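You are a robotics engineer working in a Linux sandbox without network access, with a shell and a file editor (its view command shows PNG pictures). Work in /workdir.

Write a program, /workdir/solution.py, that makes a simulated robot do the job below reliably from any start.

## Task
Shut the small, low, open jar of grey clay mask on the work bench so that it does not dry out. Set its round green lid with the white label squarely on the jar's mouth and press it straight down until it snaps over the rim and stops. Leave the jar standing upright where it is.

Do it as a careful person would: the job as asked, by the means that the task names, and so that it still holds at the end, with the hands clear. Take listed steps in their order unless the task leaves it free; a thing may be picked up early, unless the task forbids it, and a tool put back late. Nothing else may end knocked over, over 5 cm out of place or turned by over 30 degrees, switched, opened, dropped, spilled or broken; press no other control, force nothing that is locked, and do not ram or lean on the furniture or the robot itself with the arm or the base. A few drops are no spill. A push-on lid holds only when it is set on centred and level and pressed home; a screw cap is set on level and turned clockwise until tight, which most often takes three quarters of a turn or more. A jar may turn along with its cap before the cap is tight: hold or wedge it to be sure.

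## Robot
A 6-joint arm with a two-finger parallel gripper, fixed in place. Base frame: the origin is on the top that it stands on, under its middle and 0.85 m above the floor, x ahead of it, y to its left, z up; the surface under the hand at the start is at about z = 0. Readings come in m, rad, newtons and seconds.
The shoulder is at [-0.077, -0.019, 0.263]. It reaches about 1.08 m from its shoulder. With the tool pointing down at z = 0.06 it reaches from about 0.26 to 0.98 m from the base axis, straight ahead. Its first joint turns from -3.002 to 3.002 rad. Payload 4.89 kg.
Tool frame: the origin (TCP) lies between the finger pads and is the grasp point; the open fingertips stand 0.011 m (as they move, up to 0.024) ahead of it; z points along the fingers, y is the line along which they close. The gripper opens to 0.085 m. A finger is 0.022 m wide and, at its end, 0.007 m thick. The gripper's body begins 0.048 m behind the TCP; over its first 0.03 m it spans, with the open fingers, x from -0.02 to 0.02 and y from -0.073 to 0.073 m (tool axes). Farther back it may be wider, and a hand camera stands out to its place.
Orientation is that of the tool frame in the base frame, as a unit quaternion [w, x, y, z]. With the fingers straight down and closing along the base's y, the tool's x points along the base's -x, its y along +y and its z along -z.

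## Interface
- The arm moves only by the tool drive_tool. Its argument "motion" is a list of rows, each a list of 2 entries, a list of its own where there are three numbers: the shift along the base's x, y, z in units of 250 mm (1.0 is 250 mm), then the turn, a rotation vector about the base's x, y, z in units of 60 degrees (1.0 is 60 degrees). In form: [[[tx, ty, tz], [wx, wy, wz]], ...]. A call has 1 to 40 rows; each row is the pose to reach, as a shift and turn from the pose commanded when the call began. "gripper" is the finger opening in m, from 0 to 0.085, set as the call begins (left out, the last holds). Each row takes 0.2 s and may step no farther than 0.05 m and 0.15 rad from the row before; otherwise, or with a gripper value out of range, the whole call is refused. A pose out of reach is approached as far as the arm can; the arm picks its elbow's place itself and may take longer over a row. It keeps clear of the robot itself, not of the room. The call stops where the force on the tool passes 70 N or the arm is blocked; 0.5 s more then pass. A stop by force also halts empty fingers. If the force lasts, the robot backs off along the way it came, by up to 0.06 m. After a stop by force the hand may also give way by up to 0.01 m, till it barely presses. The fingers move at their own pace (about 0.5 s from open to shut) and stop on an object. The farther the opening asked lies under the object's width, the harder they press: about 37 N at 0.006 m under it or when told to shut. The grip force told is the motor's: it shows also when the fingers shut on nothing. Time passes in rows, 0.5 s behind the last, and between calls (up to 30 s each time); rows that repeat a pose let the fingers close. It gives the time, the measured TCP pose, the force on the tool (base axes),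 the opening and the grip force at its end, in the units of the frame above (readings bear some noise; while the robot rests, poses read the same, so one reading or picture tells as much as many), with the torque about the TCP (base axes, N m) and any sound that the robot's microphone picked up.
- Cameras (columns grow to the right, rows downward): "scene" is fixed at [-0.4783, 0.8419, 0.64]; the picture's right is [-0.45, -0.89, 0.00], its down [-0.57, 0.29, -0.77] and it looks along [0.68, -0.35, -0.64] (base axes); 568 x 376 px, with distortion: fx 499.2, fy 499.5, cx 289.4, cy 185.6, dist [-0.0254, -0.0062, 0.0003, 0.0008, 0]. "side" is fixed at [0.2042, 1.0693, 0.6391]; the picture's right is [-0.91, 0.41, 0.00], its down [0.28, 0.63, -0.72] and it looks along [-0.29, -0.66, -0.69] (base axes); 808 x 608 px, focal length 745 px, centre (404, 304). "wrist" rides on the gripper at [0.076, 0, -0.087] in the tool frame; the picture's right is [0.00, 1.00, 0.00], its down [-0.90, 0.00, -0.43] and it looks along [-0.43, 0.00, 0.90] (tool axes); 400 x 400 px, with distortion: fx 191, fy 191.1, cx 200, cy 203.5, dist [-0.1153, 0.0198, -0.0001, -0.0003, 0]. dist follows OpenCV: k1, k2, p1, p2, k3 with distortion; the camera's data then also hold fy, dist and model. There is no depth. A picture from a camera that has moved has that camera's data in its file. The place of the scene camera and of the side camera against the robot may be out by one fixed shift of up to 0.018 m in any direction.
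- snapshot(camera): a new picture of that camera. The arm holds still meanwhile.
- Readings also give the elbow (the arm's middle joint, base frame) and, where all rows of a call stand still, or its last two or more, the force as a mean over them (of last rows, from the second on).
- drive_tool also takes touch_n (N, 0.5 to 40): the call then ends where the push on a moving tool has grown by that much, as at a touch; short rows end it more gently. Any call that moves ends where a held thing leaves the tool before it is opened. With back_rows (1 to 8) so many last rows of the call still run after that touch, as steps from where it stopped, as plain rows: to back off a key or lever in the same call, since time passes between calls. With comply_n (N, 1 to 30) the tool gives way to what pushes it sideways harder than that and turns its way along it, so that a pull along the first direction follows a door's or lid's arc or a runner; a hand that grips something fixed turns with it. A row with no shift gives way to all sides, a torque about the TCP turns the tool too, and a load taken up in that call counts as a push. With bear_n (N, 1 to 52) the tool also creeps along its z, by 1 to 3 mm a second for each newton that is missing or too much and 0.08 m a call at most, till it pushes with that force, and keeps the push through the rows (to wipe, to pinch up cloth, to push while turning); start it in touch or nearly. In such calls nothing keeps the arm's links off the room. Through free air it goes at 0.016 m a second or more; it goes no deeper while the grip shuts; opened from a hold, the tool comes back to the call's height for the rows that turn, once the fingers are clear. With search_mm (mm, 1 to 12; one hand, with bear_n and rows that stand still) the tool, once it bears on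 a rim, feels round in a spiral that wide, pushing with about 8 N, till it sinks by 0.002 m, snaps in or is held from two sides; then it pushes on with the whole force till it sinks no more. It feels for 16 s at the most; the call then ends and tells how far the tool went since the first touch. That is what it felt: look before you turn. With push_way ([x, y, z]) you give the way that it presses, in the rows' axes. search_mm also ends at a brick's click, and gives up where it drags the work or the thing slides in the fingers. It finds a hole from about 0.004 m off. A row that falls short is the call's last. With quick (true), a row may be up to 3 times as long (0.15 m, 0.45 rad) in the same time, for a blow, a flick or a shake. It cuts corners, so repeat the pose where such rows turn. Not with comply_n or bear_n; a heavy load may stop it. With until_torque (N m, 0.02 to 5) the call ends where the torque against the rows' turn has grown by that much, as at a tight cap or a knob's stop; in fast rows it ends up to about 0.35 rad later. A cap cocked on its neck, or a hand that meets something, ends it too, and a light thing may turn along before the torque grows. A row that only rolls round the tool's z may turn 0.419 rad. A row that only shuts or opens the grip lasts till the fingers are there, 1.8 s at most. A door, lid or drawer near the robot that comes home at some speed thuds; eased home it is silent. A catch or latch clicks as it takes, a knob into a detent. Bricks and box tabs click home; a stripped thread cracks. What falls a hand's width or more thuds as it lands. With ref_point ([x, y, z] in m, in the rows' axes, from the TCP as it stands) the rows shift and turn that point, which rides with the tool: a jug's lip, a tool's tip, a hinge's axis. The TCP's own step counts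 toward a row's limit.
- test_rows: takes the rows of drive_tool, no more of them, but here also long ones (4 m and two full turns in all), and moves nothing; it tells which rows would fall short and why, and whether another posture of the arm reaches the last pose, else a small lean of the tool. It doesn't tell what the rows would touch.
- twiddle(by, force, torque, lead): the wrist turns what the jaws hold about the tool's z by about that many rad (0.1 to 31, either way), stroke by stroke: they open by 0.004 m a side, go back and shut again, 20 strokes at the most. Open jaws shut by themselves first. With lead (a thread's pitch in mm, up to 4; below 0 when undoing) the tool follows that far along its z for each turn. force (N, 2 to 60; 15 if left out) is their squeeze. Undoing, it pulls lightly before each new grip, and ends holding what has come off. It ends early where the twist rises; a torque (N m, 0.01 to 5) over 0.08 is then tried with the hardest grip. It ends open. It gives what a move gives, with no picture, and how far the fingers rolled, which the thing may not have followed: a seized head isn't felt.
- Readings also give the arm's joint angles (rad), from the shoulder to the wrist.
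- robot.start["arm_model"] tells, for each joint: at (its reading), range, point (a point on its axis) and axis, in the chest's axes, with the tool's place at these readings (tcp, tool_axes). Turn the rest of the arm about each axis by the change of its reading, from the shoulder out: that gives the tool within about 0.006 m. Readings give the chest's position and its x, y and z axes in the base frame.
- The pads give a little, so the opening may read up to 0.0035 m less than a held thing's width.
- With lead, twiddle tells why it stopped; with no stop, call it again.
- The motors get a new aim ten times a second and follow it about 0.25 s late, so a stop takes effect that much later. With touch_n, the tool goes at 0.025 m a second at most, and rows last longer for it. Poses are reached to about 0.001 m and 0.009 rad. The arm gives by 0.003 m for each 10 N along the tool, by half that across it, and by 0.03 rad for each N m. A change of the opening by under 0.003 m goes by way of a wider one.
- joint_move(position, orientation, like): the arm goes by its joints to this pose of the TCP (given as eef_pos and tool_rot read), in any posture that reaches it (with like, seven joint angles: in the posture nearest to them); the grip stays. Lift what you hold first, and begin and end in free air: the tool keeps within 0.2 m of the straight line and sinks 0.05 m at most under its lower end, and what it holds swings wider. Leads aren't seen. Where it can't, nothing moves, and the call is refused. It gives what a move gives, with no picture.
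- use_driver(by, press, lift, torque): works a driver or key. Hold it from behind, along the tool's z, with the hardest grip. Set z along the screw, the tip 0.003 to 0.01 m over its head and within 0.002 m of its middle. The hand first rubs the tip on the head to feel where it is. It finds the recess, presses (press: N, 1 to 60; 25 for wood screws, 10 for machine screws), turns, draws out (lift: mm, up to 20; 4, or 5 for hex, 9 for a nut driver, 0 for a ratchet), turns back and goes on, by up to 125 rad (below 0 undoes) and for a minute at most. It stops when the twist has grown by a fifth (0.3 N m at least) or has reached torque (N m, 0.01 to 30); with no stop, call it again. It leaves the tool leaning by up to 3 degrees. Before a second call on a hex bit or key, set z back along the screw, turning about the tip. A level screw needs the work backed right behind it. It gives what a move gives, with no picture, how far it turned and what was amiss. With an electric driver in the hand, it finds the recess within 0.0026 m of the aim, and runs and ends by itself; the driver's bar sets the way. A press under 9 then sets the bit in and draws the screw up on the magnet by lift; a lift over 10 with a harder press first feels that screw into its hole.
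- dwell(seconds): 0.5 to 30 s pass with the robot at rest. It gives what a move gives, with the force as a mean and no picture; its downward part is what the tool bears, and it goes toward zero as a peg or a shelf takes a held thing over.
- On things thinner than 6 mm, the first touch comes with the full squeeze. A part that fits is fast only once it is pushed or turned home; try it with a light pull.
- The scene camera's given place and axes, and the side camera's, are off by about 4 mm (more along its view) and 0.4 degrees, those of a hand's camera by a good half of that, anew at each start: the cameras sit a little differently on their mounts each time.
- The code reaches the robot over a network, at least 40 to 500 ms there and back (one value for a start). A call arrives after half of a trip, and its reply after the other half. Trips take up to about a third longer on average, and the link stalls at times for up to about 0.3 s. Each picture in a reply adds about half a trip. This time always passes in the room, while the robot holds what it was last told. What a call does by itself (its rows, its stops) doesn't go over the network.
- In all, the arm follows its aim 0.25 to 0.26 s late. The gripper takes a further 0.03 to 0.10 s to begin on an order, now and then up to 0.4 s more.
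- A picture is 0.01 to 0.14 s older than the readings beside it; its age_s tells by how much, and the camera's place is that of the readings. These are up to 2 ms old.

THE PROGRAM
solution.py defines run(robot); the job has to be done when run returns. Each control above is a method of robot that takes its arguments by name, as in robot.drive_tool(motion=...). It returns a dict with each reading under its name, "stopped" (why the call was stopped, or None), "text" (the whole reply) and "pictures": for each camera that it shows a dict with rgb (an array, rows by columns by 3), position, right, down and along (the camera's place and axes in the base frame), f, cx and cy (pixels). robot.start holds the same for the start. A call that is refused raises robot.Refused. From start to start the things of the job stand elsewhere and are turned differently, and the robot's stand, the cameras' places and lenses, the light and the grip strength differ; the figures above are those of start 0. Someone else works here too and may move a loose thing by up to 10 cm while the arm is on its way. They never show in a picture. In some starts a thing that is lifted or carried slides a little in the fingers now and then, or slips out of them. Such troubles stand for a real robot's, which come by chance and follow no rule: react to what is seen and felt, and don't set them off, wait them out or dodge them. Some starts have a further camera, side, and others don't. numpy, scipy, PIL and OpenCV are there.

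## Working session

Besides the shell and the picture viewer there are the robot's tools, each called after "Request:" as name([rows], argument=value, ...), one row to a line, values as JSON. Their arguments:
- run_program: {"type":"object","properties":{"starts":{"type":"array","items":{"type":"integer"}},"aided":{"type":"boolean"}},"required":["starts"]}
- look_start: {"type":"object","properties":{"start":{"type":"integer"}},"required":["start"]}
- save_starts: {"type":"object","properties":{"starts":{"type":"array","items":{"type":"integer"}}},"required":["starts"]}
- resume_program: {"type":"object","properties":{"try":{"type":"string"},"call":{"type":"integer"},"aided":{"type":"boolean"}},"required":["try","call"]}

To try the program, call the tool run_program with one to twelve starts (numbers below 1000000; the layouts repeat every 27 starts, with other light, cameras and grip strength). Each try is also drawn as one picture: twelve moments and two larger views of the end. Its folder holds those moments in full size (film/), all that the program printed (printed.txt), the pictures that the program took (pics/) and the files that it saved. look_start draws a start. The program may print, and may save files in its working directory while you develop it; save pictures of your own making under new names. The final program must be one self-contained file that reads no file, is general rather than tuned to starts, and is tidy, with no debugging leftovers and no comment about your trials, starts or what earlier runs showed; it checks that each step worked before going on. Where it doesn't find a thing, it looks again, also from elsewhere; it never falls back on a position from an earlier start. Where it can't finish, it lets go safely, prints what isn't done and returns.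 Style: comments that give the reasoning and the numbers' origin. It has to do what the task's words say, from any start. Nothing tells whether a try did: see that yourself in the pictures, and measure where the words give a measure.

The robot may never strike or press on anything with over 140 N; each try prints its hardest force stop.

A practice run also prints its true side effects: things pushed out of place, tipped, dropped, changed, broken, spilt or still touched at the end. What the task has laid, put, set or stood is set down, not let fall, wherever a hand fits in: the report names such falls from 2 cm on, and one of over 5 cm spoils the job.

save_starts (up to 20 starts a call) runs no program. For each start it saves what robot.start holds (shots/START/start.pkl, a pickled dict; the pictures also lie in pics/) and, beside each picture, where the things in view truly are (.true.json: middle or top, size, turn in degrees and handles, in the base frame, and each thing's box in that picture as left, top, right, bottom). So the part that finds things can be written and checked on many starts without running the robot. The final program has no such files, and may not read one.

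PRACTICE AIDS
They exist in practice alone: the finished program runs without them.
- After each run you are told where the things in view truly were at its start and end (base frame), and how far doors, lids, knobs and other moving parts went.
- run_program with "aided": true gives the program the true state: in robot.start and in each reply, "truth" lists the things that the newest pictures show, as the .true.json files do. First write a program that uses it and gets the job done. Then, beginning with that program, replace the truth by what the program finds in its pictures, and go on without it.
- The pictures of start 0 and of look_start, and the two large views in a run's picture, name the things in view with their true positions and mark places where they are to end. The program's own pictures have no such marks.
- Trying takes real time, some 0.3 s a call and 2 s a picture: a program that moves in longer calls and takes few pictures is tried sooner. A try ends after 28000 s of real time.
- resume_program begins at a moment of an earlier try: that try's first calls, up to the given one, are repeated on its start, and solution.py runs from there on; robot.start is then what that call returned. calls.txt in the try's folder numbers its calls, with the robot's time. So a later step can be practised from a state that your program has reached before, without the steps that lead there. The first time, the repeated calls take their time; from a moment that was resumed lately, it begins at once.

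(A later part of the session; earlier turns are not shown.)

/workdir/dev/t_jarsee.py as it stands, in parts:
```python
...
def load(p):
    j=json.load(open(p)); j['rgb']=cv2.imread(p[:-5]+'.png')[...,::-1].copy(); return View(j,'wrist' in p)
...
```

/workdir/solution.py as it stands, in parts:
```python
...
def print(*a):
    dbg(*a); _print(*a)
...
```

```bash
cd /workdir && cp dev/final_v2.py solution.py; grep -h -E "overhead|Trouble|elsewh" runs/040_*/dbg.txt; grep -v -E "leg|see" runs/040_start8112/dbg.txt; cat > dev/t_text.py <<'E'
import pickle,glob,re,sys,collections
C=collections.defaultdict(list); n=0
for f in sorted(glob.glob('/workdir/runs/*/log.pkl')):
    if int(f.split('/')[-2][:3])<int(sys.argv[1]): continue
    n+=1
    for i,r in enumerate(pickle.load(open(f,'rb'))):
        if r.get('call')!='drive_tool': continue
        for line in r['text'].split('\n'):
            if re.match(r'(time|eef_pos|tool_rot|contact_force|wrist_torque|opening|finger_force|joint angles|elbow|chest|joints allow|stops so far|truth)',line): continue
            C[re.sub(r'-?[0-9.]+','N',line)[:110]].append((f.split('/')[-2],i))
print(n,'logs')
for k,v in C.items(): print(len(v),k,v[:8] if len(v)<40 else '')
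E
python3 dev/t_text.py 10
```

```text
 45   overhead [0.319 0.541] 5 [[0.381, 0.524]]
 45   overhead [0.323 0.539] 5 [[0.344, 0.808]]
 44   overhead [0.322 0.54 ] 5 [[-0.012, 0.556]]
 45   overhead [ 0.575 -0.308] 5 [[0.756, 0.053]]
 46   overhead [0.322 0.54 ] 5 [[0.372, 0.641]]
 46   overhead [0.326 0.538] 5 [[0.16, 0.636]]
 31   mount [ 0.8  0.1 -3.4]
 46   overhead [0.326 0.538] 5 [[0.16, 0.636]]
 46   tilt 30.0 [ 0.024  0.867  0.019 -0.016 -0.523  6.253]
 56   grip 0.0719 30.8
 57   bench 0.0001 lid z 0.0005 0.0719
 57   held [-8.4  0.4 17.5] [1.1 0.2]
 60   held [-9.7  0.4 16.5] [1.6 0.4]
 60   rim r 32.0 n 112
 63   held [-9.5  0.8 16.3] [1.9 0.5]
 68   touch True [ 0.5 -0.1 48.6]
 69   lever [ -2.6 -21.9] [ 0.8  0.3 47.1] [0.8, -0.2, 9.1]
 74   held [-9.7  0.6 15.9] [6.8 2.1]
 74   rim r 31.9 n 109
 77   held [-9.5  0.6 15.9] [0.5 3.7]
 80   touch True [-0.2 -1.3 50.1]
 81   lever [ 1.3 35.2] [-0.2 -1.  49.8] [0.4, -0.2, 10.5]
 85   held [-9.5  0.6 15.9] [1.1 4.6]
 85   rim r 32.0 n 100
 88   held [-9.5  0.7 15.4] [1.  5.3]
 90   touch True [-0.2  0.2 49.3]
 91   lever [7.  6.3] [-1.   0.9 44.6] [-0.6, 0.1, 10.4]
 92    # 92 snap None
 92   push [-1.1  1.4 44.1] True
100   top 0.0519 [0.6, -5.4, 28.0] True
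104   lid [-1.1  1.6 44.6]
105 The jar is shut.
116 logs
403 stopped in row N: the force on the tool changed by as much as was asked; the commanded pose now lies on the ro 
1112 mean force: [N, N, N] 
109 heard: snap 
18 stopped in row N: the held thing left the tool; the commanded pose is now the measured one [('010_start26', 46), ('010_start28', 47), ('010_start28', 67), ('013_start13', 46), ('013_start21', 45), ('014_start1003', 46), ('014_start1008', 48), ('017_start1003', 47)]
5 heard: thud [('010_start28', 47), ('031_start6030', 48), ('032_start7003', 51), ('033_start6030', 48), ('034_start7003', 50)]
7 the forearm leant on something, up to N N [('010_start28', 111), ('034_start7003', 253), ('034_start7003', 255), ('034_start7003', 256), ('034_start7003', 257), ('038_start8101', 54), ('038_start8101', 55)]
1 stopped in row N: the force on the tool passed its limit at N N (the readings are from after the stop); the co [('011_start5', 119)]
12 out of reach, approached as far as the arm can: row N (row N: the arm would meet the robot's body; short by N  [('014_start1007', 1), ('014_start1007', 2), ('014_start1007', 5), ('014_start1007', 6), ('014_start1007', 9), ('014_start1007', 10), ('014_start1007', 13), ('014_start1007', 14)]
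43 hardest press of base, trunk or arm so far: N N 
1 stopped in row N: the arm was blocked; the commanded pose is now the measured one [('038_start8101', 54)]
```

```bash
cd /workdir; ls; ls runs | tail -20; wc -l src/*; cat dev/final.sh
```

```text
dev
pics
runs
shots
solution.py
src
start0
036_start8110
037_start3007
037_start6004
037_start7003
037_start8110
038_start8100
038_start8101
038_start8102
038_start8103
038_start8107
038_start8109
038_start8110
038_start8112
039_start8110
040_start6004
040_start8101
040_start8104
040_start8107
040_start8109
040_start8112
   52 src/a_head.py
  292 src/b_vision.py
  293 src/c_map.py
  168 src/d_grip.py
  640 src/e_job.py
 1445 total
cd /workdir; cat src/a_head.py src/b_vision.py src/c_map.py src/d_grip.py src/e_job.py | grep -vE '^\s*dbg\(' > solution.py; python3 -c "import solution" && wc -l solution.py
```

```bash
cd /workdir; cat src/a_head.py; cat src/e_job.py
```

```text
"""Shut the jar of clay mask with its green push-on lid.

1. Find the lid, and fly the hand camera over the bench. Stereo between those
   pictures gives a map of all that the arm must not touch.
2. Choose the hand's turn and lean so that hand and wrist are clear of that map
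   both at the lid and at the jar, and plan the ways between.
3. Grip the lid by its edge. Measure the held lid and the jar's rim in one
   picture, so that the camera's mounting error drops out.
4. Lower the lid by touch, push it until it snaps, let go, press it home with
   the shut fingertips, check the result and draw back.

A step that has not worked raises Trouble. The lid is then laid down, looked for
afresh and, if it has fallen on its edge or its back, turned label up again.

Lengths are in m, angles in rad, forces in N. A pose is the vector
(x, y, z, lean about x, lean about y, yaw) of the TCP in the base frame.
"""
import contextlib
import copy

import cv2
import numpy as np
from scipy import ndimage
from scipy.optimize import least_squares
from scipy.sparse import coo_matrix
from scipy.sparse.csgraph import dijkstra
from scipy.spatial import cKDTree
from scipy.spatial.transform import Rotation

UP = np.array([0.0, 0.0, 1.0])

# The two things, as measured. The bench top is z = 0.
LID_RADIUS = 0.036
LID_HEIGHT = 0.010
LABEL_RADIUS = 0.0225
LABEL_HEIGHT = 0.009        # over the lid's lower edge
JAR_RADIUS = 0.032
JAR_HEIGHT = 0.049
CLAY_HEIGHT = 0.042
CLAY_TINT = np.array([-0.038, -0.102])  # log(R/G), log(B/G), less the bench's
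SHUT_HEIGHT = 0.0435        # the lid's lower edge when it is home; 0.0012 more while it is loose
LABEL_TOP = SHUT_HEIGHT + LABEL_HEIGHT


class Trouble(Exception):
    """A step has not worked; the text says what was seen or felt."""


class Unmapped(Trouble):
    """A trouble that calls for a new survey of the bench."""


# ---------------------------------------------------------------- the arm

OPEN = 0.085
# The fingers press hardest from 0.006 under a thing's width on. Told to shut all the
# way, they would sweep a lid that has slipped out, and the jar under it, aside.
ON_LID = 2 * LID_RADIUS - 0.010
EMPTY = 2 * LID_RADIUS - 0.005  # the pads give by 0.0035 at most; narrower, they hold no lid
TOUCH = 3       # N; the force reading's noise is about 1
STILL = [[0.0, 0.0, 0.0], [0.0, 0.0, 0.0]]


def row(shift, turn=np.zeros(3)):
    """A row of drive_tool, in its units."""
    return [(np.asarray(shift) / 0.25).tolist(), (turn / np.radians(60)).tolist()]


class Arm:
    """The robot's calls in terms of poses, with heights counted from the bench."""

    def __init__(self, robot):
        self.robot = robot
        self.reading = robot.start
        self.bench = 0.0        # the bench's z in the base frame, as felt
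        self.eye_error = np.zeros(3)    # of the hand camera's place, in its own axes
        self.holding = False
        self.snapped = False    # the microphone has heard the lid go over the rim

    @property
    def place(self):
        return np.array(self.reading["eef_pos"]) - self.bench * UP

    @property
    def axes(self):
        return Rotation.from_quat(np.roll(self.reading["tool_rot"], -1)).as_matrix()

    @property
    def pose(self):
        joints = self.reading["joint angles"]
        return pose_of(self.place, self.axes, joints[0] + np.pi - joints[-1])

    def view(self, camera="wrist"):
        view = View(self.robot.snapshot(camera=camera)["pictures"][camera], camera == "wrist")
        return view.moved(self.eye_error) if view.on_hand else view

    def views(self):
        return [self.view(camera) for camera in self.robot.start["pictures"]]

    def drive(self, rows, **options):
        """Run rows, listening for the snap and watching for the loss of the lid."""
        self.reading = self.robot.drive_tool(motion=rows, **options)
        self.snapped |= "snap" in str(self.reading.get("heard"))
        if self.holding and self.reading["opening"] < EMPTY:
            self.holding = False
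            raise Trouble("the lid has slipped out of the fingers")

    def reaches(self, place):
        """Whether the hand gets there as it is turned now."""
        return "would fall short" not in self.robot.test_rows(motion=[row(place - self.place)])

    def grip(self, opening):
        self.holding = False
        self.drive([STILL] * 4, gripper=opening)

    def follow(self, poses, **options):
        turns = Rotation.from_matrix(tool_axes(poses) @ self.axes.T).as_rotvec()
        rows = [row(pose[:3] - self.place, turn) for pose, turn in zip(poses, turns)]
        self.drive(rows, **options)
        if self.reading["stopped"]:
            raise Trouble(f"the arm was stopped: {self.reading['stopped']}")

    def move(self, goal, step=0.045, tries=2):
        """Go straight to a pose. Starting and stopping softly keeps the arm on the line."""
        start = self.pose
        turn = np.linalg.norm((goal - start)[3:])
        # The longest row, in the middle, stays under the limits of 0.05 m and 0.15 rad.
        count = int(np.pi / 2 * max(np.linalg.norm((goal - start) * SWING) / step, turn / 0.11)) + 2
        if count > 40 or turn > 2.5:
            self.move((start + goal) / 2, step)
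            self.move(goal, step)
            return
        shares = (1 - np.cos(np.linspace(0, np.pi, count + 1)[1:, None])) / 2
        self.follow(start + (goal - start) * shares)
        # Rows count from the commanded pose, which lies up to 0.013 too deep after a push.
        miss = np.linalg.norm((self.pose - goal) * SWING)
        if miss > 0.006 and tries > 1:
            self.move(goal, step, tries - 1)
        elif miss > 0.015:
            raise Trouble("the arm fell short of a pose")

    def nudge(self, shift, **options):
        """A slow shift. The hand's turn is left alone, since each change of it
        takes up the joints' play anew."""
        count = int(np.linalg.norm(shift) / 0.005) + 1
        self.drive([row(shift * (k + 1) / count) for k in range(count)], **options)

    def feel_down(self, depth):
        """Go down by depth at most; True if something was touched."""
        self.nudge(-depth * UP, touch_n=TOUCH)
        return self.reading["stopped"] is not None

    def push_down(self, force):
        self.drive([STILL] * 10, bear_n=force, push_way=[0, 0, -1])

    def lever(self, point):
        """The level way from a point to where the upward force on the tool acts."""
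        force = np.array(self.reading["contact_force"])
        torque = self.reading["wrist_torque"] - np.cross(point - self.place, force)
        return np.cross(UP, torque)[:2] / max(force[2], 1.0)


def pose_of(place, axes, yaw_near):
    """The pose with these tool axes, its yaw within half a turn of yaw_near."""
    lean = np.cross(-UP, axes[:, 2])
    lean /= np.sinc(np.arccos(np.clip(-axes[2, 2], -1, 1)) / np.pi)
    x, y, _ = Rotation.from_rotvec(-lean).apply(axes[:, 0])
    return np.r_[place, lean[:2], yaw_near + wrapped(np.arctan2(y, x) - yaw_near)]


# ---------------------------------------------------------------- the job

OVER_ALL = 0.35     # a TCP height that clears bottles and pouches, which are under 0.3
LIGHT_PUSH = 10     # N; about what a centred lid needs to snap
GRIP_PUSH = 18      # N; about what a weak grip bears before the lid slides in it
HOME_PUSHES = (28, 45)  # N, by the fingertips; the harder is a third of what is allowed


def survey_pose(heading, out, left, height, tilt):
    """A pose by a line from the arm's axis, with the camera on the arm's left."""
    way = np.array([np.cos(heading), np.sin(heading)])
    place = BASE[:2] + out * way + left * np.array([-way[1], way[0]])
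    return tilted([*place, height], heading + np.pi / 2, tilt)


def overhead_track(room, place, yaw_now):
    """A zigzag of poses with the camera as nearly over the place as there is room; or none."""
    zigzag = 0.03 * np.array([(0, 0, 0), (1, 1, 1), (1, -1, 0), (-1, -1, 1), (-1, 1, 0)])
    choices = []
    for yaw in yaws_at(place)[::2]:
        over = tilted([*place, OVER_ALL], yaw, 0.0)
        # From the camera to the place, in tool axes; the picture ends at x = 0.15.
        for x, y in 0.04 * np.mgrid[-5:4, -5:6].reshape(2, -1).T:
            shifts = zigzag - tool_axes(over) @ [CAMERA[0] + x, y, 0]
            track = over + np.pad(shifts, [(0, 0), (0, 3)])
            if room.clearance(track).min() > ROOMY:
                choices.append((np.hypot(x, y) + 0.02 * abs(yaw - yaw_now), track))
    return min(choices, key=lambda choice: choice[0], default=(0, []))[1]


def lying_lid(view):
    """The lid's lower middle and normal, where it lies label up and about level
    (within 18 degrees) on the bench or on the jar."""
    for height in (0.0, JAR_HEIGHT):
        place = find(lid_scores, height + LID_HEIGHT, [view], view.position[:2], 0.35)
        label = place is not None and fit_label(view, np.append(place, height + LABEL_HEIGHT))
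        if label:
            middle, normal = label[0] - LABEL_HEIGHT * label[1], label[1]
            if normal[2] > 0.95 and (abs(middle[2]) < 0.005 or abs(middle[2] - JAR_HEIGHT) < 0.01):
                return middle, normal
    raise Trouble("the lid does not lie where it was last seen")


class Job:
    """What is known of the bench so far, and the steps of the work."""

    def __init__(self, robot):
        self.arm = Arm(robot)
        self.lids = []      # where the middle of the lid's lower edge was seen lying
        self.slope = np.zeros(2)    # its normal's level part, while it is hooked on the rim
        self.jars = []      # where the jar's axis was seen
        self.jar_lost = True
        self.surveys = 0
        self.needs_survey = True
        self.points = self.eye = None   # what the last survey saw, and from where
        self.room = None
        self.tilt = 0.0     # of the hand when the lid in it is level
        self.spot = None    # where the lid was first taken from the bench
        self.held = None    # the lid's lower middle and its normal, in tool axes
        self.aim = np.zeros(2)  # from the jar's axis as seen to its axis as felt

    # -- finding things

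    def sight(self, views):
        """Note where these views show the lid and the jar."""
        lid = find(lid_scores, LID_HEIGHT, views)
        jar = find(jar_scores, CLAY_HEIGHT, views)
        if lid is not None:
            self.lids.append(np.append(lid, 0.0))
        if jar is not None:
            self.jars.append(jar)
            self.jar_lost = False

    def first_look(self):
        """Find the lid, and leave the hand high over the things on the bench."""
        arm = self.arm
        self.sight([View(picture, camera == "wrist")
                    for camera, picture in arm.robot.start["pictures"].items()])
        # What hangs over the bench is not known yet, so draw in a little while rising,
        # unless that leans the elbow back into the robot's body.
        heading, out = bearing(arm.place), np.linalg.norm((arm.place - BASE)[:2])
        for change in np.arange(-0.04 * (out > 0.38), 0.1, 0.02):
            high = survey_pose(heading, out + change, 0.0, OVER_ALL, 0.0)[:3]
            if arm.reaches(high):
                break
        arm.move(np.r_[high, arm.pose[3:]])
        for turn in (0.5, 1.0, 1.5, None):
            if not self.lids:
                self.sight(arm.views())
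            if self.lids:
                return
            if turn:
                arm.move(survey_pose(heading + turn, 0.55, 0.0, OVER_ALL, 0.0))
        raise Trouble("the lid is nowhere to be seen")

    def survey(self):
        """Map the bench from two rows of pictures along the left edge of the work: one
        looking down, one looking right, where the arm's wrist hangs. The rows zigzag,
        since stereo is blind to edges that run along the camera's way."""
        arm = self.arm
        heading = max(bearing(place) for place in self.lids[:1] + self.jars[:1])
        heading += 0.1 * (self.surveys % 3)     # a repeat looks from elsewhere
        self.surveys += 1
        outs = np.linspace(0.44, 0.75, 7)
        tracks = ([survey_pose(heading, out, 0.04 * (-1) ** (k // 2), 0.38 + 0.06 * (k % 2), -0.2)
                   for k, out in enumerate(outs[::-1])],
                  [survey_pose(heading, out, -0.08, 0.52 + 0.07 * (k % 2), -0.95)
                   for k, out in enumerate(outs)])
        if self.room is not None:
            self.fly(tracks[0][0])
        elif np.linalg.norm((arm.place - BASE)[:2]) < 0.42:
            # From so close in, a straight way would lean the elbow back into the body.
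            arm.move(survey_pose((heading + bearing(arm.place)) / 2, 0.47, 0.0, OVER_ALL, 0.0))
        rows = [], []
        for track, views in zip(tracks, rows):
            for pose in track:
                arm.move(pose)
                views.append(arm.view())
        error = mount_error(rows[0] + rows[1], arm.place, arm.axes)
        arm.eye_error += error
        dbg("  mount", (error * 1000).round(1))
        rows = [[view.moved(error) for view in views] for views in rows]
        arm.move(survey_pose(heading, 0.65, 0.0, OVER_ALL, 0.0))
        self.points = np.concatenate([stereo(views) for views in rows])
        self.eye = np.mean([view.position for view in rows[1]], 0)
        views = rows[0] + rows[1] + arm.views()
        self.sight(views)
        # Tall things may hide the jar from these rows, and with it what stands round it.
        if self.jar_lost:
            turn = 0.25 * (1 + self.surveys % 3)
            views += self.look_down_on(survey_pose(heading - turn, 0.6, 0.0, 0.0, 0.0)[:2])
        elif find(jar_scores, CLAY_HEIGHT, rows[0] + rows[1], self.jars[-1], 0.1) is None:
            views += self.look_down_on(self.jars[-1])
        if self.jar_lost:
            raise Unmapped("the jar is nowhere to be seen")
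        del self.jars[:-1]
        self.redraw_map()
        self.needs_survey = False
        return views

    def look_down_on(self, place):
        """Add to the survey from over a place where the jar may stand; give the new views."""
        self.room = Room(self.points, self.eye, self.lids, [place])
        views = []
        for pose in overhead_track(self.room, place, self.arm.pose[5]):
            self.fly(pose)
            views.append(self.arm.view())
        self.sight(views)
        if views and not self.jar_lost:
            # From afar, a neighbour's points scatter by 0.025: by the jar, only the new ones count.
            away = np.linalg.norm(self.points[:, :2] - self.jars[-1], axis=1) > 0.06
            kept = self.points[away | (self.points[:, 2] > 0.2)]
            self.points = np.concatenate([kept, stereo(views)])
        dbg("  overhead", np.round(place, 3), len(views), np.round(self.jars[-2:], 3).tolist())
        return views

    def redraw_map(self):
        self.room = Room(self.points, self.eye, self.lids, self.jars)

    def fly(self, goal):
        """Go to a pose round all that the map shows; slowly where it is narrow."""
< truncated lines 332-368 >
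... label up anywhere, then up to three green patches near by.
        kinds = [(lid_scores, LID_HEIGHT, 1.0)] + [(green_scores, 0.02, 0.3)] * 3
        for scores_of, height, reach in kinds:
            guess = find(scores_of, height, views, around, reach, ruled_out)
            if guess is not None:
                if self.inspect(guess):
                    return True
                ruled_out.append(guess)
        return False

    def inspect(self, guess):
        """Look at a place from three sides; if the lid lies there, make it lie ready."""
        arm, views = self.arm, []
        for tilt in np.radians([0, 30, -20]):
            # Aiming 0.035 up keeps the fingers over a lid that stands on its edge.
            look = lid_approach(self.room, np.append(guess, 0.035), tilt, arm.pose[5])[2]
            if look is not None:
                self.fly(look)
                if self.spots_lid():
                    return True
                views.append(arm.view())
        lid = fit_disc(views, np.append(guess, 0.025))
        if lid is None:
            return False
        self.turn_label_up(*lid)
        if not self.spots_lid():
            raise Trouble("the lid does not lie label up yet")
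        return True

    def see_held_lid(self, view):
        """Measure anew how the lid sits in the fingers, as it may slide."""
        middle, normal = self.lid_in_hand, self.arm.axes @ self.held[1]
        label = fit_label(view, middle + LABEL_HEIGHT * normal, normal)
        if label is None:
            raise Trouble("the lid's label is not to be seen between the fingers")
        self.keep_hold(label[0] - LABEL_HEIGHT * label[1], label[1])
        # Between flat pads it can turn only about the line along which they close.
        tilt = np.arctan2(self.held[1][0], -self.held[1][2])
        if abs(tilt - self.tilt) > np.radians(3):
            self.tilt = tilt

    def keep_hold(self, middle, normal):
        """Note how the lid sits in the fingers."""
        self.held = self.arm.axes.T @ (middle - self.arm.place), self.arm.axes.T @ normal
        dbg("  held", (self.held[0] * 1000).round(1), np.degrees(normal[:2]).round(1))

    @property
    def lid_in_hand(self):
        return self.arm.place + self.arm.axes @ self.held[0]

    # -- the steps

    def approach_jar(self):
        """The poses that seat the lid and that show the rim, for the present tilt."""
        _, low, look = jar_approach(self.room, self.jars[-1], self.tilt, self.arm.pose[5])
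        if low is None:
            raise Unmapped("the map shows no room for this grip at the jar")
        return low, look

    def go_to_lid(self):
        """Bring the open hand just over the lid, following it if it is moved."""
        arm = self.arm
        for _ in range(5):
            lid = self.lids[-1]
            self.tilt = best_tilt(self.room, lid, self.slope, self.jars[-1], arm.pose[5])
            yaw = self.approach_jar()[0][5]
            _, low, look = lid_approach(self.room, lid, self.tilt, yaw, self.slope)
            dbg("  tilt", np.degrees(self.tilt).round(), low.round(3))
            self.fly(look)
            for up in (LIFT, 0.02, None):
                self.see_lid()
                moved = np.linalg.norm(self.lids[-1] - lid) > 0.015
                if moved or not fits_slope(low[5], 0.7 * self.slope):
                    break
                if up is None:
                    return
                arm.move(shifted(grip_pose(self.lids[-1], low[5], self.tilt), up), 0.03)
            print("The lid lies elsewhere than expected.")
            if up != LIFT:
                arm.move(shifted(arm.pose, LIFT - 0.02), 0.03)
        raise Trouble("the lid does not stay put")

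    def close_on(self, point):
        """From just over it, grip the lid with the fingertips down at the point's height."""
        arm = self.arm
        grip = grip_pose(point, arm.pose[5], self.tilt)
        arm.nudge((grip[:3] - arm.place) * [1, 1, 0])
        if point[2] == 0:
            # Feel for the bench, then leave room for the tips' advance as they close.
            depth = tip_depth(TIPS_OPEN, self.tilt)
            touched = arm.feel_down(arm.place[2] - depth + 0.006)
            if not touched or abs(arm.place[2] - depth) > 0.005:
                raise Trouble("the fingertips did not meet the bench beside the lid")
            arm.bench += arm.place[2] - depth
        arm.nudge((grip[2] - arm.place[2]) * UP)
        arm.grip(ON_LID)
        dbg("  grip", arm.reading["opening"], arm.reading["finger_force"])
        if not EMPTY < arm.reading["opening"] < 2 * LID_RADIUS + 0.002:
            raise Trouble("the fingers did not close on the lid's edge")

    def pick_up(self):
        """Grip the lid, measure how it sits in the fingers, and lift it."""
        arm = self.arm
        on_bench = self.lids[-1][2] == 0
        self.close_on(self.lids[-1])
        view = arm.view()
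        middle, normal = lying_lid(view)
        dbg("  bench %.4f lid z %.4f" % (arm.bench, middle[2]), arm.reading["opening"])
        if on_bench:
            # Here the lid's height is known, which shows what is left of the camera's error.
            arm.eye_error -= view.axes @ UP * middle[2]
            middle[2] = 0
            if self.spot is None:
                self.spot = middle
        self.keep_hold(middle, normal)
        arm.holding = True
        arm.move(shifted(arm.pose, LIFT if on_bench else HOVER), 0.02)

    def turn_label_up(self, middle, normal):
        """Take up a lid that lies any way, and lay it flat where it lay at first."""
        arm = self.arm
        self.lids.append(middle * [1, 1, 0])
        self.redraw_map()
        point, yaw, self.tilt, lean = odd_grip(self.room, middle, normal, arm.pose[5])
        dbg("  odd", point.round(3), round(yaw, 2), np.degrees([self.tilt, lean]).round())
        self.fly(shifted(grip_pose(point, yaw, self.tilt), ODD_LIFT))
        arm.move(shifted(grip_pose(point, yaw, self.tilt), 0.02), 0.02)
        self.close_on(point)
        self.keep_hold(np.append(middle[:2], max(middle[2], LID_HEIGHT / 2)), normal)
        arm.holding = True
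        arm.move(shifted(arm.pose, ODD_LIFT), 0.02)

        self.room.lid_overhang = 0.02
        way = laying_way(self.room, self.lids[-1] if self.spot is None else self.spot,
                         self.held[0] * [1, 0, 1], lean, yaw)
        self.fly(shifted(way[0], LIFT))
        arm.move(shifted(way[0], 0.012), 0.02)
        if not arm.feel_down(0.025):
            raise Trouble("the lid's edge did not meet the bench")
        # At about half their grip the pads let the lid turn. A change of under 0.003
        # would go by way of a wider opening, and let it topple.
        arm.drive([STILL] * 3, gripper=arm.reading["opening"] - 0.0033)
        arm.follow(way - way[0] + arm.pose, bear_n=12, push_way=[0, 0, -1])
        arm.grip(OPEN)
        arm.move(shifted(arm.pose, ODD_LIFT), 0.02)

    def go_to_jar(self):
        """Carry the lid to where the rim can be measured, following the jar if it is moved."""
        arm = self.arm
        for _ in range(5):
            self.fly(self.approach_jar()[1])
            view = arm.view()
            self.see_held_lid(view)
            rim = fit_rim(view, self.jars[-1], 0.015)
            if rim is not None:
                self.jars.append(rim)
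                return
            # Seen by a fixed camera alone, the jar's place may be out by 0.03.
            jar = fit_rim(view, self.jars[-1], 0.04)
            if jar is None:
                jar = find(jar_scores, CLAY_HEIGHT, arm.views(), self.jars[-1], 0.2)
            if jar is None:
                break
            print("The jar stands elsewhere than expected.")
            self.jars.append(jar)
            self.redraw_map()
        self.jar_lost = True
        raise Unmapped("the jar is not where it was last seen")

    def centre_lid(self, height):
        """Bring the lid's lower middle on to the jar's axis, to within 0.0004."""
        for _ in range(4):
            shift = np.append(self.jars[-1] + self.aim, height) - self.lid_in_hand
            if np.linalg.norm(shift * [1, 1, 0.3]) < 0.0004:
                break
            self.arm.nudge(shift)

    def level_over_jar(self, height):
        """Hold the lid level over the jar, with its lower edge at that height."""
        pose = tilted(np.zeros(3), self.arm.pose[5], self.tilt)
        pose[:3] = np.append(self.jars[-1], height) - tool_axes(pose) @ self.held[0]
        if self.room.clearance(pose, mind_jar=False)[0] < TIGHT / 2:
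            raise Trouble("the lid has turned in the fingers and there is no room to level it")
        self.arm.move(pose, 0.02)

    def push_on(self):
        """Lower the lid by touch and push it; True if it has gone over the rim."""
        arm = self.arm
        over_rim = (SHUT_HEIGHT + JAR_HEIGHT) / 2
        touched = arm.feel_down(self.lid_in_hand[2] - SHUT_HEIGHT + 0.004)
        dbg("  touch", touched, ((self.lid_in_hand - [*self.jars[-1], 0]) * 1000).round(1))
        if not touched:
            return False
        if self.lid_in_hand[2] > over_rim:
            # Its edge stands on the rim, on the side to which it must go. A hard push
            # would cock it and drag the jar; a light one seats it or shows that side.
            arm.push_down(LIGHT_PUSH)
            lever = arm.lever(self.lid_in_hand)
            dbg("  lever", (lever * 1000).round(1), ((self.lid_in_hand - [*self.jars[-1], 0]) * 1000).round(1), arm.reading["contact_force"])
            if self.lid_in_hand[2] > over_rim and np.linalg.norm(lever) > JAR_RADIUS / 3:
                # The lid finds its seat from about 0.001 off.
                self.aim += 0.0012 * lever / np.linalg.norm(lever)
                return arm.snapped
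        arm.push_down(GRIP_PUSH)
        dbg("  push", ((self.lid_in_hand - [*self.jars[-1], 0]) * 1000).round(1), arm.snapped)
        if not arm.snapped:
            self.see_held_lid(arm.view())
        return arm.snapped or self.lid_in_hand[2] < over_rim

    def set_on(self):
        """Put the lid on the jar, let go and lift the hand off."""
        arm = self.arm
        for _ in range(6):
            self.go_to_jar()
            self.level_over_jar(SHUT_HEIGHT + HOVER)
            for _ in range(3):
                tilt = self.tilt
                self.level_over_jar(JAR_HEIGHT + 0.010)
                self.see_held_lid(arm.view())
                if self.tilt == tilt:
                    break
            self.centre_lid(JAR_HEIGHT + 0.003)
            if self.push_on():
                arm.grip(OPEN)
            arm.move(shifted(arm.pose, HOVER), 0.02)
            if not arm.holding:
                return
        raise Trouble("the lid does not go over the rim")

    def press_home(self):
        """Press on the middle of a lid that lies in its seat; True if it is home then."""
        arm = self.arm
        middle = self.see_lid()
        # On the rim it would lean, or its lower edge would be at the jar's full height.
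        if self.slope.any() or abs(middle[2] - SHUT_HEIGHT) > 0.004:
            return False
        arm.grip(0.0)
        depth = tip_depth(TIPS_SHUT, self.tilt)
        corner = arm.axes @ [-HALF_FINGER * np.sign(self.tilt), 0, TIPS_SHUT]
        arm.nudge((middle - arm.place - corner) * [1, 1, 0])
        # Stop just short of the label and push in one go, since a lid sinks deepest
        # when it snaps under a lasting load.
        arm.feel_down(arm.place[2] - depth - LABEL_TOP - 0.003)
        for force in HOME_PUSHES:
            arm.push_down(force)
            dbg("  top", (arm.place[2] - depth).round(4), arm.reading["contact_force"], arm.snapped)
            proud = arm.place[2] - depth - LABEL_TOP
            # A cocked lid stands 0.003 proud, and more force would only jam it.
            seated = abs(proud) < 0.002
            deep = proud < 0.0003   # a quarter of the way that a loose lid can sink
            if not seated or deep and arm.snapped:
                break
        arm.move(shifted(arm.pose, 0.02), 0.02)
        arm.grip(OPEN)
        middle = self.see_lid()
        dbg("  lid", ((middle - [*self.jars[-1], 0]) * 1000).round(1))
        # A lid that has snapped and stops under the hardest push is as deep as it goes.
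        return seated and (deep or arm.snapped) and abs(middle[2] - SHUT_HEIGHT) < 0.004

    def draw_back(self):
        """Take the hand up along its own axis, as far as there is room."""
        pose = self.arm.pose
        way = [shifted(pose, up, up * np.tan(self.tilt)) for up in np.arange(0.0, 0.15, 0.01)]
        gaps = self.room.clearance(way, mind_jar=False)
        self.arm.move(way[np.cumprod(gaps >= min(gaps[0], 0.025)).sum() - 1], 0.02)

    def let_go(self):
        """Lay a held lid down where it was taken, and lift the open hand off."""
        arm = self.arm
        if arm.holding and self.spot is not None and not arm.snapped:
            low = lid_approach(self.room, self.spot, self.tilt, arm.pose[5])[1]
            if low is not None:
                with self.reporting():
                    self.fly(shifted(low, LIFT))
        with self.reporting():
            while arm.holding and self.lid_in_hand[2] > 0 and not arm.feel_down(0.1):
                pass
        with self.reporting():
            arm.grip(OPEN)
            arm.move(shifted(arm.pose, max(0.0, 0.095 - arm.place[2])), 0.02)

    def attempt(self):
        """Do the job from the state that things are in."""
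        if self.room is None:
            self.first_look()
        if self.needs_survey:
            self.survey()
        else:
            self.look_again()
        self.go_to_lid()
        on_jar = self.lids[-1][2] > 0
        if not (on_jar and self.press_home()):
            if on_jar and self.arm.snapped:
                # A lid that has snapped would take the jar along if it were lifted.
                raise Trouble("the lid has snapped on, but it does not feel home")
            self.pick_up()
            self.set_on()
            if not self.press_home():
                raise Trouble("the lid is not home")

    @contextlib.contextmanager
    def reporting(self):
        """Print what goes wrong within, and carry on behind it. A ValueError is
        how a fit to a useless picture fails."""
        try:
            yield
        except (Trouble, ValueError, self.arm.robot.Refused) as trouble:
            print(f"Trouble: {trouble}.")
            self.needs_survey |= isinstance(trouble, Unmapped)


def run(robot):
    """Shut the jar. After a mishap, let go safely and begin again from what is seen."""
    job = Job(robot)
    for _ in range(8):
        with job.reporting():
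            job.attempt()
            break
        job.let_go()
    else:
        print("Not done: the lid is not pressed home on the jar.")
        return
    with job.reporting():
        job.draw_back()
    print("The jar is shut.")
```

```bash
cd /workdir; sed -n 276,322p src/e_job.py; cat src/c_map.py
```

```text
        self.room = Room(self.points, self.eye, self.lids, self.jars)

    def fly(self, goal):
        """Go to a pose round all that the map shows; slowly where it is narrow."""
        for corner in plan_way(self.room, self.arm.pose, goal):
            gap = legs_cost(self.room, self.arm.pose[None], corner[None])[1][0]
            dbg("  leg", corner.round(2), gap.round(3))
            self.arm.move(corner, np.clip(gap, 0.015, 0.045))

    def see_lid(self):
        """Note where the hand camera shows the lid lying, and give its lower middle."""
        middle, normal = lying_lid(self.arm.view())
        on_jar = middle[2] > JAR_HEIGHT / 2
        self.lids.append(middle * [1, 1, on_jar])
        # Off the jar's axis, a lid hooks on the rim and leans by 10 degrees or more.
        self.slope = normal[:2] * (on_jar and normal[2] < np.cos(np.radians(7)))
        dbg("  see", (middle * 1000).round(1), np.degrees(normal[:2]).round(1))
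        if on_jar and np.linalg.norm(middle[:2] - self.jars[-1]) > JAR_RADIUS:
            self.jars.append(middle[:2])
            self.redraw_map()
        return middle

    def spots_lid(self):
        """Whether the hand camera shows the lid lying ready; if so it is noted."""
        with contextlib.suppress(Trouble):
            self.see_lid()
            return True
        return False

    def look_again(self):
        """After a mishap: find the lid afresh, if need be in a new survey."""
        around = self.arm.place[:2]
        self.redraw_map()
        if not (self.spots_lid() or self.search(self.arm.views(), around)
                or self.search(self.survey(), around)):
            raise Trouble("the lid is not to be seen anywhere that the hand has room")

    def search(self, views, around):
        """Look closely at what is green in the views; True once the lid lies ready."""
        ruled_out = []
        # First a lid that lies label up anywhere, then up to three green patches near by.
        kinds = [(lid_scores, LID_HEIGHT, 1.0)] + [(green_scores, 0.02, 0.3)] * 3
        for scores_of, height, reach in kinds:
            guess = find(scores_of, height, views, around, reach, ruled_out)
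            if guess is not None:
                if self.inspect(guess):
                    return True
# ---------------------------------------------------------------- the map

CLEAR_ROWS = 226    # of the hand camera's picture; the open fingers begin below
MARGIN = (30, 25)   # pixels by which that part grows when it is straightened
NEARNESS = np.linspace(1 / 1.1, 1 / 0.17, 110)  # 1/depth, in steps of about a pixel
MISMATCH = 0.12     # cap on the difference of log brightness, for hidden points


def straightened(view):
    """The picture's fine detail without distortion (NaN outside), and its matrix."""
    matrix = view.matrix.copy()
    matrix[:2, 2] += MARGIN
    width = view.rgb.shape[1]
    x, y = cv2.initUndistortRectifyMap(view.matrix, view.dist, None, matrix,
                                       (width + 2 * MARGIN[0], CLEAR_ROWS + MARGIN[1]),
                                       cv2.CV_32FC1)
    log = np.log(np.maximum(cv2.remap(view.rgb, x, y, cv2.INTER_CUBIC), 0) + 20)
    # Shade and sheen move with the hand, so most of the broad tones are taken out.
    detail = cv2.GaussianBlur(log, (0, 0), 0.6) - 0.7 * cv2.GaussianBlur(log, (0, 0), 4)
    detail[(x < 2) | (x > width - 3) | (y < 4) | (y > CLEAR_ROWS)] = np.nan
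    return detail, matrix


def sweep(view, detail, matrix, others):
    """1/depth of the pixels on edges that match the other pictures at one depth only."""
    costs = []
    for nearness in NEARNESS:
        total, count = 0.25 * MISMATCH, np.float32(0.5)
        for other, other_detail in others:
            shift = np.outer(other.axes @ (view.position - other.position), UP) * nearness
            warp = matrix @ (other.axes @ view.axes.T + shift) @ np.linalg.inv(matrix)
            seen = cv2.warpPerspective(other_detail, warp, detail.shape[1::-1],
                                       flags=cv2.INTER_LINEAR | cv2.WARP_INVERSE_MAP,
                                       borderValue=(np.nan,) * 3)
            miss = cv2.transform(cv2.absdiff(seen, detail), np.full((1, 3), 1 / 3))
            miss = cv2.GaussianBlur(miss, (5, 5), 1.5)
            total = total + np.where(np.isfinite(miss), np.minimum(miss, MISMATCH), 0)
            count = count + np.isfinite(miss)
        costs.append(np.where(count > 2, total / count, MISMATCH))
    costs = np.array(costs)
    best = costs.argmin(0).clip(1, len(costs) - 2)
    before, least, after = (np.take_along_axis(costs, best[None] + k, 0)[0] for k in (-1, 0, 1))
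    rival = np.where(abs(np.arange(len(costs))[:, None, None] - best) > 4, costs, MISMATCH).min(0)
    between = 0.5 * (before - after) / np.maximum(before + after - 2 * least, 1e-6)
    slope = np.hypot(*(cv2.Sobel(detail, cv2.CV_32F, *d) for d in ((1, 0), (0, 1)))).max(2) / 8
    sure = (least < 0.85 * rival) & (slope > 0.015) & (abs(between) <= 0.5)
    return np.where(sure, NEARNESS[best] + between * (NEARNESS[1] - NEARNESS[0]), np.nan)


def stereo(views):
    """Points on edges and print, each borne out by the depths of two more views."""
    details, matrices = zip(*map(straightened, views))
    matrix = matrices[0]
    depths = []
    for view, detail in zip(views, details):
        order = np.argsort([np.linalg.norm(v.position - view.position) for v in views])
        depths.append(sweep(view, detail, matrix, [(views[k], details[k]) for k in order[1:5]]))
    cloud = []
    for view, nearness in zip(views, depths):
        y, x = np.nonzero(np.isfinite(nearness))
        local = np.c_[x, y, np.ones(len(x))] @ np.linalg.inv(matrix).T / nearness[y, x, None]
        points = view.position + local @ view.axes
        votes = 0
        for other, its_nearness in zip(views, depths):
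            seen = (points - other.position) @ other.axes.T @ matrix.T
            there = ndimage.map_coordinates(its_nearness, (seen[:, 1::-1] / seen[:, 2:]).T,
                                            order=0, cval=np.nan)
            votes = votes + (abs(there - 1 / seen[:, 2]) < 0.06)
        cloud.append(points[votes >= 3])
    return np.concatenate(cloud)


# The arm, from robot.start["arm_model"].
BASE = np.array([0.06, 0.0, 0.263])     # on the first axis, at the shoulder's height
UPPER_ARM, FOREARM = 0.425, 0.392
FOREARM_SIDE, TOOL_SIDE = 0.007, 0.134  # to the left of the first axis
WRIST_LINK, TOOL_LINK = 0.100, 0.242
LINK_RADIUS = 0.041

# Balls (x, y, z, radius in tool axes) that hold the lid and the open hand, sized from
# the robot's description and pictures: fingers, body, camera, and the box opposite it.
HELD_LID = [(x, y, 0.012, 0.015) for x in (-0.02, 0.02) for y in (-0.012, 0.012)]
GRIPPER = [(0, side * y, z, r) for side in (-1, 1) for y, z, r in (
    (0.047, 0.004, 0.012), (0.049, -0.016, 0.013), (0.055, -0.036, 0.018),
    (0.053, -0.062, 0.023), (0.055, -0.086, 0.018), (0.025, -0.07, 0.025))]
LOW_BALLS = len(HELD_LID + GRIPPER)
HAND = np.array(
    HELD_LID + GRIPPER
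    + [(0, 0, -z, LINK_RADIUS) for z in np.linspace(0.10, 0.275, 8)]
    + [(0.078, 0, -0.10, 0.028), (0.05, 0, -0.12, 0.022)]
    + [(-0.04, 0, -0.11, 0.025), (-0.04, 0, -0.135, 0.025)])


def wrapped(angle):
    return (angle + np.pi) % (2 * np.pi) - np.pi


def tool_axes(poses):
    """Rotation matrices of poses: the tool points down, turned by yaw, then leant."""
    poses = np.asarray(poses)
    c, s, zero = np.cos(poses[..., 5]), np.sin(poses[..., 5]), np.zeros(poses.shape[:-1])
    down = np.stack([c, s, zero, s, -c, zero, zero, zero, zero - 1], -1)
    lean = Rotation.from_rotvec(np.stack([poses[..., 3], poses[..., 4], zero], -1))
    return lean.as_matrix() @ down.reshape(*zero.shape, 3, 3)


def arm_balls(poses):
    """Middles and radii of balls round hand, wrist and forearm; and which poses
    the arm reaches in its starting posture."""
    axes = tool_axes(poses)
    hand = poses[:, None, :3] + HAND[:, :3] @ axes.transpose(0, 2, 1)
    third = poses[:, :3] - TOOL_LINK * axes[:, :, 2]    # the wrist's joints, from the tool back
    x, y, _ = (third - BASE).T
    span = np.maximum(np.hypot(x, y), 0.2)
    heading = np.arctan2(y, x) - np.arcsin(TOOL_SIDE / span)
    ahead = np.c_[np.cos(heading), np.sin(heading), 0 * heading]
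    left = np.cross(UP, ahead)
    link = np.cross(axes[:, :, 2], left)
    link /= np.linalg.norm(link, axis=1, keepdims=True)
    second = third - WRIST_LINK * link
    first = second - (TOOL_SIDE - FOREARM_SIDE) * left
    out, high = ((first - BASE) * ahead).sum(1), first[:, 2] - BASE[2]
    far = np.hypot(out, high)
    rise = np.arctan2(high, out) + np.arccos(np.clip(
        (UPPER_ARM ** 2 + far ** 2 - FOREARM ** 2) / (2 * UPPER_ARM * far), -1, 1))
    elbow = BASE + FOREARM_SIDE * left + UPPER_ARM * (
        np.cos(rise)[:, None] * ahead + np.sin(rise)[:, None] * UP)
    # Each joint's housing juts out 0.03 beyond the next link.
    links = [a[:, None] + (b - a)[:, None] * np.linspace(0, 1, n + 1)[1:, None] for a, b, n in (
        (third, second - 0.03 * link, 5), (second, first - 0.03 * left, 6), (first, elbow, 12))]
    balls = np.concatenate([hand, *links], 1)
    radii = np.r_[HAND[:, 3], np.full(balls.shape[1] - len(HAND), LINK_RADIUS)]
    # The last joint reads 0 where the link points away from the camera, and ends at 3.05.
    upright = heading + np.pi - poses[:, 5]
    last = np.pi - np.arctan2((link * axes[:, :, 1]).sum(1), (link * axes[:, :, 0]).sum(1))
    last = upright + wrapped(last - upright)
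    # An upper arm that leans back by 0.28 meets the robot's body.
    reached = ((far < UPPER_ARM + FOREARM - 0.006) & (span > 0.28) & (rise < np.pi / 2 + 0.25)
               & (abs(last) < 2.9))
    return balls, radii, reached


def crowded(points, count, radius):
    """Those of the points that have so many within the radius."""
    return points[cKDTree(points).query(points, [count])[0][:, 0] <= radius]


def find_wall(points, eye):
    """The level way to the wall behind the bench, and the wall's place along that way.

    Of a plain wall stereo sees only the foot: a line of points over 1 m long, which
    no row of loose things is. Without such a line the wall is infinitely far.
    """
    cells = 0.02 * np.unique(np.round((points - eye)[:, :2] / 0.02), axis=0)
    ways = spokes(np.zeros(3), UP, np.ones(1), 360)[:, 0, :2]
    steps = np.arange(0.2, 1.2, 0.01)
    # A strip 0.01 wide takes in one cell for each 0.04 of its length.
    lengths = [0.04 * np.histogram(cells @ way, steps)[0] for way in ways]
    lengths = ndimage.gaussian_filter1d(lengths, 1.5)
    k, step = np.unravel_index(lengths.argmax(), lengths.shape)
    return ways[k], eye[:2] @ ways[k] + steps[step] if lengths[k, step] > 1.0 else np.inf


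class Room:
    """Distances to what stereo has seen."""

    VOXEL = 0.0075
    TALLEST = 0.36      # what is seen below this stands on the bench

    def __init__(self, points, eye, lids, jars):
        """lids and jars list all places where these were seen, the present one last."""
        self.jar = jars[-1]
        self.lid_overhang = 0.0     # of a lid that is held askew, beyond its balls

        def beside(places, gap):
            return cKDTree(np.array(places)[:, :2]).query(points[:, :2])[0] > gap

        # Leave out the bench, the robot, the lid and the jar, with their depth noise.
        points = points[(points[:, 2] > 0.018) & beside([BASE], 0.25)
                        & (beside(lids, 0.055) | (points[:, 2] > 0.05))
                        & (beside(jars, 0.055) | (points[:, 2] > 0.11))]
        # A real edge gives dozens of points to the centimetre, a false match few.
        points = crowded(points, 15, 0.01)
        # What hangs higher, like a shelf, is large and shows only its front: fill in behind it.
        low = points[points[:, 2] <= self.TALLEST]
        high = crowded(points[points[:, 2] > self.TALLEST], 100, 0.08)
        behind = (high - eye) * [1, 1, 0]
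        behind /= np.linalg.norm(behind, axis=1, keepdims=True)
        self.to_wall, self.wall = find_wall(low, eye)
        points = np.concatenate([low] + [high + behind * d for d in np.arange(0, 0.25, 0.01)])

        places = np.array([BASE[:2], lids[-1][:2], self.jar])
        self.corner = np.append(places.min(0) - 0.4, 0.0)
        shape = ((np.append(places.max(0) + 0.4, 0.8) - self.corner) / self.VOXEL).astype(int)
        cells = np.round((points - self.corner) / self.VOXEL).astype(int)
        solid = np.zeros(shape, bool)
        solid[tuple(cells[((cells >= 0) & (cells < shape)).all(1)].T)] = True
        level = int(self.TALLEST / self.VOXEL)
        solid[..., level::-1] = np.logical_or.accumulate(solid[..., level::-1], axis=2)
        solid[..., level + 1:] = np.logical_or.accumulate(solid[..., level + 1:], axis=2)
        self.distances = ndimage.distance_transform_edt(~solid, self.VOXEL).astype(np.float32)

    def clearance(self, poses, mind_jar=True, laden=True):
        """The least gap between arm and room at each pose; -0.1 out of reach."""
        balls, radii, reached = arm_balls(np.atleast_2d(poses))
        radii[:len(HELD_LID)] += self.lid_overhang if laden else -np.inf
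        cells = np.moveaxis((balls - self.corner) / self.VOXEL, -1, 0)
        gaps = ndimage.map_coordinates(self.distances, cells, order=1, mode="nearest")
        gaps = np.minimum(gaps, self.wall - balls[..., :2] @ self.to_wall)
        # The bench counts for all but the lid and the fingers with their body.
        gaps[:, LOW_BALLS:] = np.minimum(gaps, balls[..., 2])[:, LOW_BALLS:]
        if mind_jar:
            beside = np.linalg.norm(balls[..., :2] - self.jar, axis=-1) - JAR_RADIUS
            gaps = np.minimum(gaps, np.hypot(np.maximum(beside, 0),
                                             np.maximum(balls[..., 2] - JAR_HEIGHT, 0)))
        return np.where(reached, (gaps - radii).min(1), -0.1)


# ---------------------------------------------------------------- ways

SWING = np.array([1, 1, 1, 0.25, 0.25, 0.09])   # how far wrist and camera go per unit of pose
ROOMY = 0.035       # a gap that needs no widening
TIGHT = 0.008       # the least gap: map and arm are each good to about 0.004
LOWEST = 0.08       # of the TCP on a way, so that the lid clears the jar wherever it is put
MOST_LEAN = 0.55


def legs_cost(room, starts, ends):
    """For straight legs: their cost and least gap. Short, low and roomy is cheap;
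    low, because a lid that slips out should not fall far."""
    lengths = np.linalg.norm((ends - starts) * SWING, axis=1)
    counts = (lengths / 0.01).astype(int) + 1
    firsts = np.cumsum(counts) - counts
    leg = np.repeat(np.arange(len(counts)), counts)
    share = (np.arange(len(leg)) - firsts[leg] + 0.5) / counts[leg]
    poses = starts[leg] + (ends - starts)[leg] * share[:, None]
    gaps = np.concatenate([room.clearance(part)
                           for part in np.array_split(poses, len(poses) // 20000 + 1)])
    rate = (1 + 4 * poses[:, 2] + 30 * np.maximum(1 - gaps / ROOMY, 0) ** 2
            + 1000 * (gaps < TIGHT))
    return np.add.reduceat(rate, firsts) * lengths / counts, np.minimum.reduceat(gaps, firsts)


def plan_way(room, start, goal):
    """Poses to pass from start to goal: straight if there is room, else the best
    way through a net of random poses, which is then pulled taut."""
    ends = np.array([start, goal])
    at_ends = room.clearance(ends).min()
    if legs_cost(room, ends[:1], ends[1:])[1][0] >= ROOMY:
        return [goal]
    low = np.r_[ends[:, :2].min(0) - 0.2, LOWEST, -MOST_LEAN, -MOST_LEAN, ends[:, 5].min() - 1.2]
    high = np.r_[ends[:, :2].max(0) + 0.2, 0.42, MOST_LEAN, MOST_LEAN, ends[:, 5].max() + 1.2]
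    random = np.random.default_rng(0)
    for count in (2000, 6000):
        # Half lie anywhere, half round the two ends, where the room is narrowest.
        spread = random.normal(size=(count, 6)) * random.uniform(0.01, 0.07, (count, 1)) / SWING
        nodes = np.r_[random.uniform(low, high, (count, 6)),
                      np.clip(ends[random.integers(2, size=count)] + spread + [0, 0, 0.04, 0, 0, 0],
                              low, high)]
        nodes = np.r_[ends, nodes[room.clearance(nodes) > TIGHT]]
        near = cKDTree(nodes * SWING).query(nodes * SWING, min(11, len(nodes)))[1]
        pairs = np.c_[np.repeat(near[:, 0], near.shape[1] - 1), near[:, 1:].ravel()]
        a, b = np.unique(np.sort(np.r_[pairs, [(0, 1)]]), axis=0).T
        net = coo_matrix((legs_cost(room, nodes[a], nodes[b])[0], (a, b)), (len(nodes),) * 2)
        towards = dijkstra(net, directed=False, indices=1, return_predecessors=True)[1]
        chain = [0]
        while chain[-1] != 1:
            chain.append(towards[chain[-1]])
        way = pull_taut(room, nodes[chain], low, high, random)
        if legs_cost(room, way[:-1], way[1:])[1].min() >= min(TIGHT, at_ends - 0.001):
            return list(way[1:])
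    raise Unmapped("the map shows no clear way for the arm")


def pull_taut(room, way, low, high, random):
    """Drop or shift the way's corners one by one for as long as that pays."""
    way = list(way)
    for size in np.geomspace(0.04, 0.004, 12):
        for k in range(len(way) - 2, 0, -1):
            before, corner, after = way[k - 1:k + 2]
            pulls = random.uniform(0, 1, (60, 1)) ** 2 * ((before + after) / 2 - corner)
            shifted = np.clip(corner + pulls + random.normal(size=(60, 6)) * size / SWING / 2,
                              low, high)
            tries = np.r_[[before, corner], shifted]
            costs = (legs_cost(room, np.tile(before, (len(tries), 1)), tries)[0]
                     + legs_cost(room, tries, np.tile(after, (len(tries), 1)))[0])
            if costs[0] < 1.01 * costs.min():
                del way[k]
            else:
                way[k] = tries[costs.argmin()]
    return np.array(way)
```

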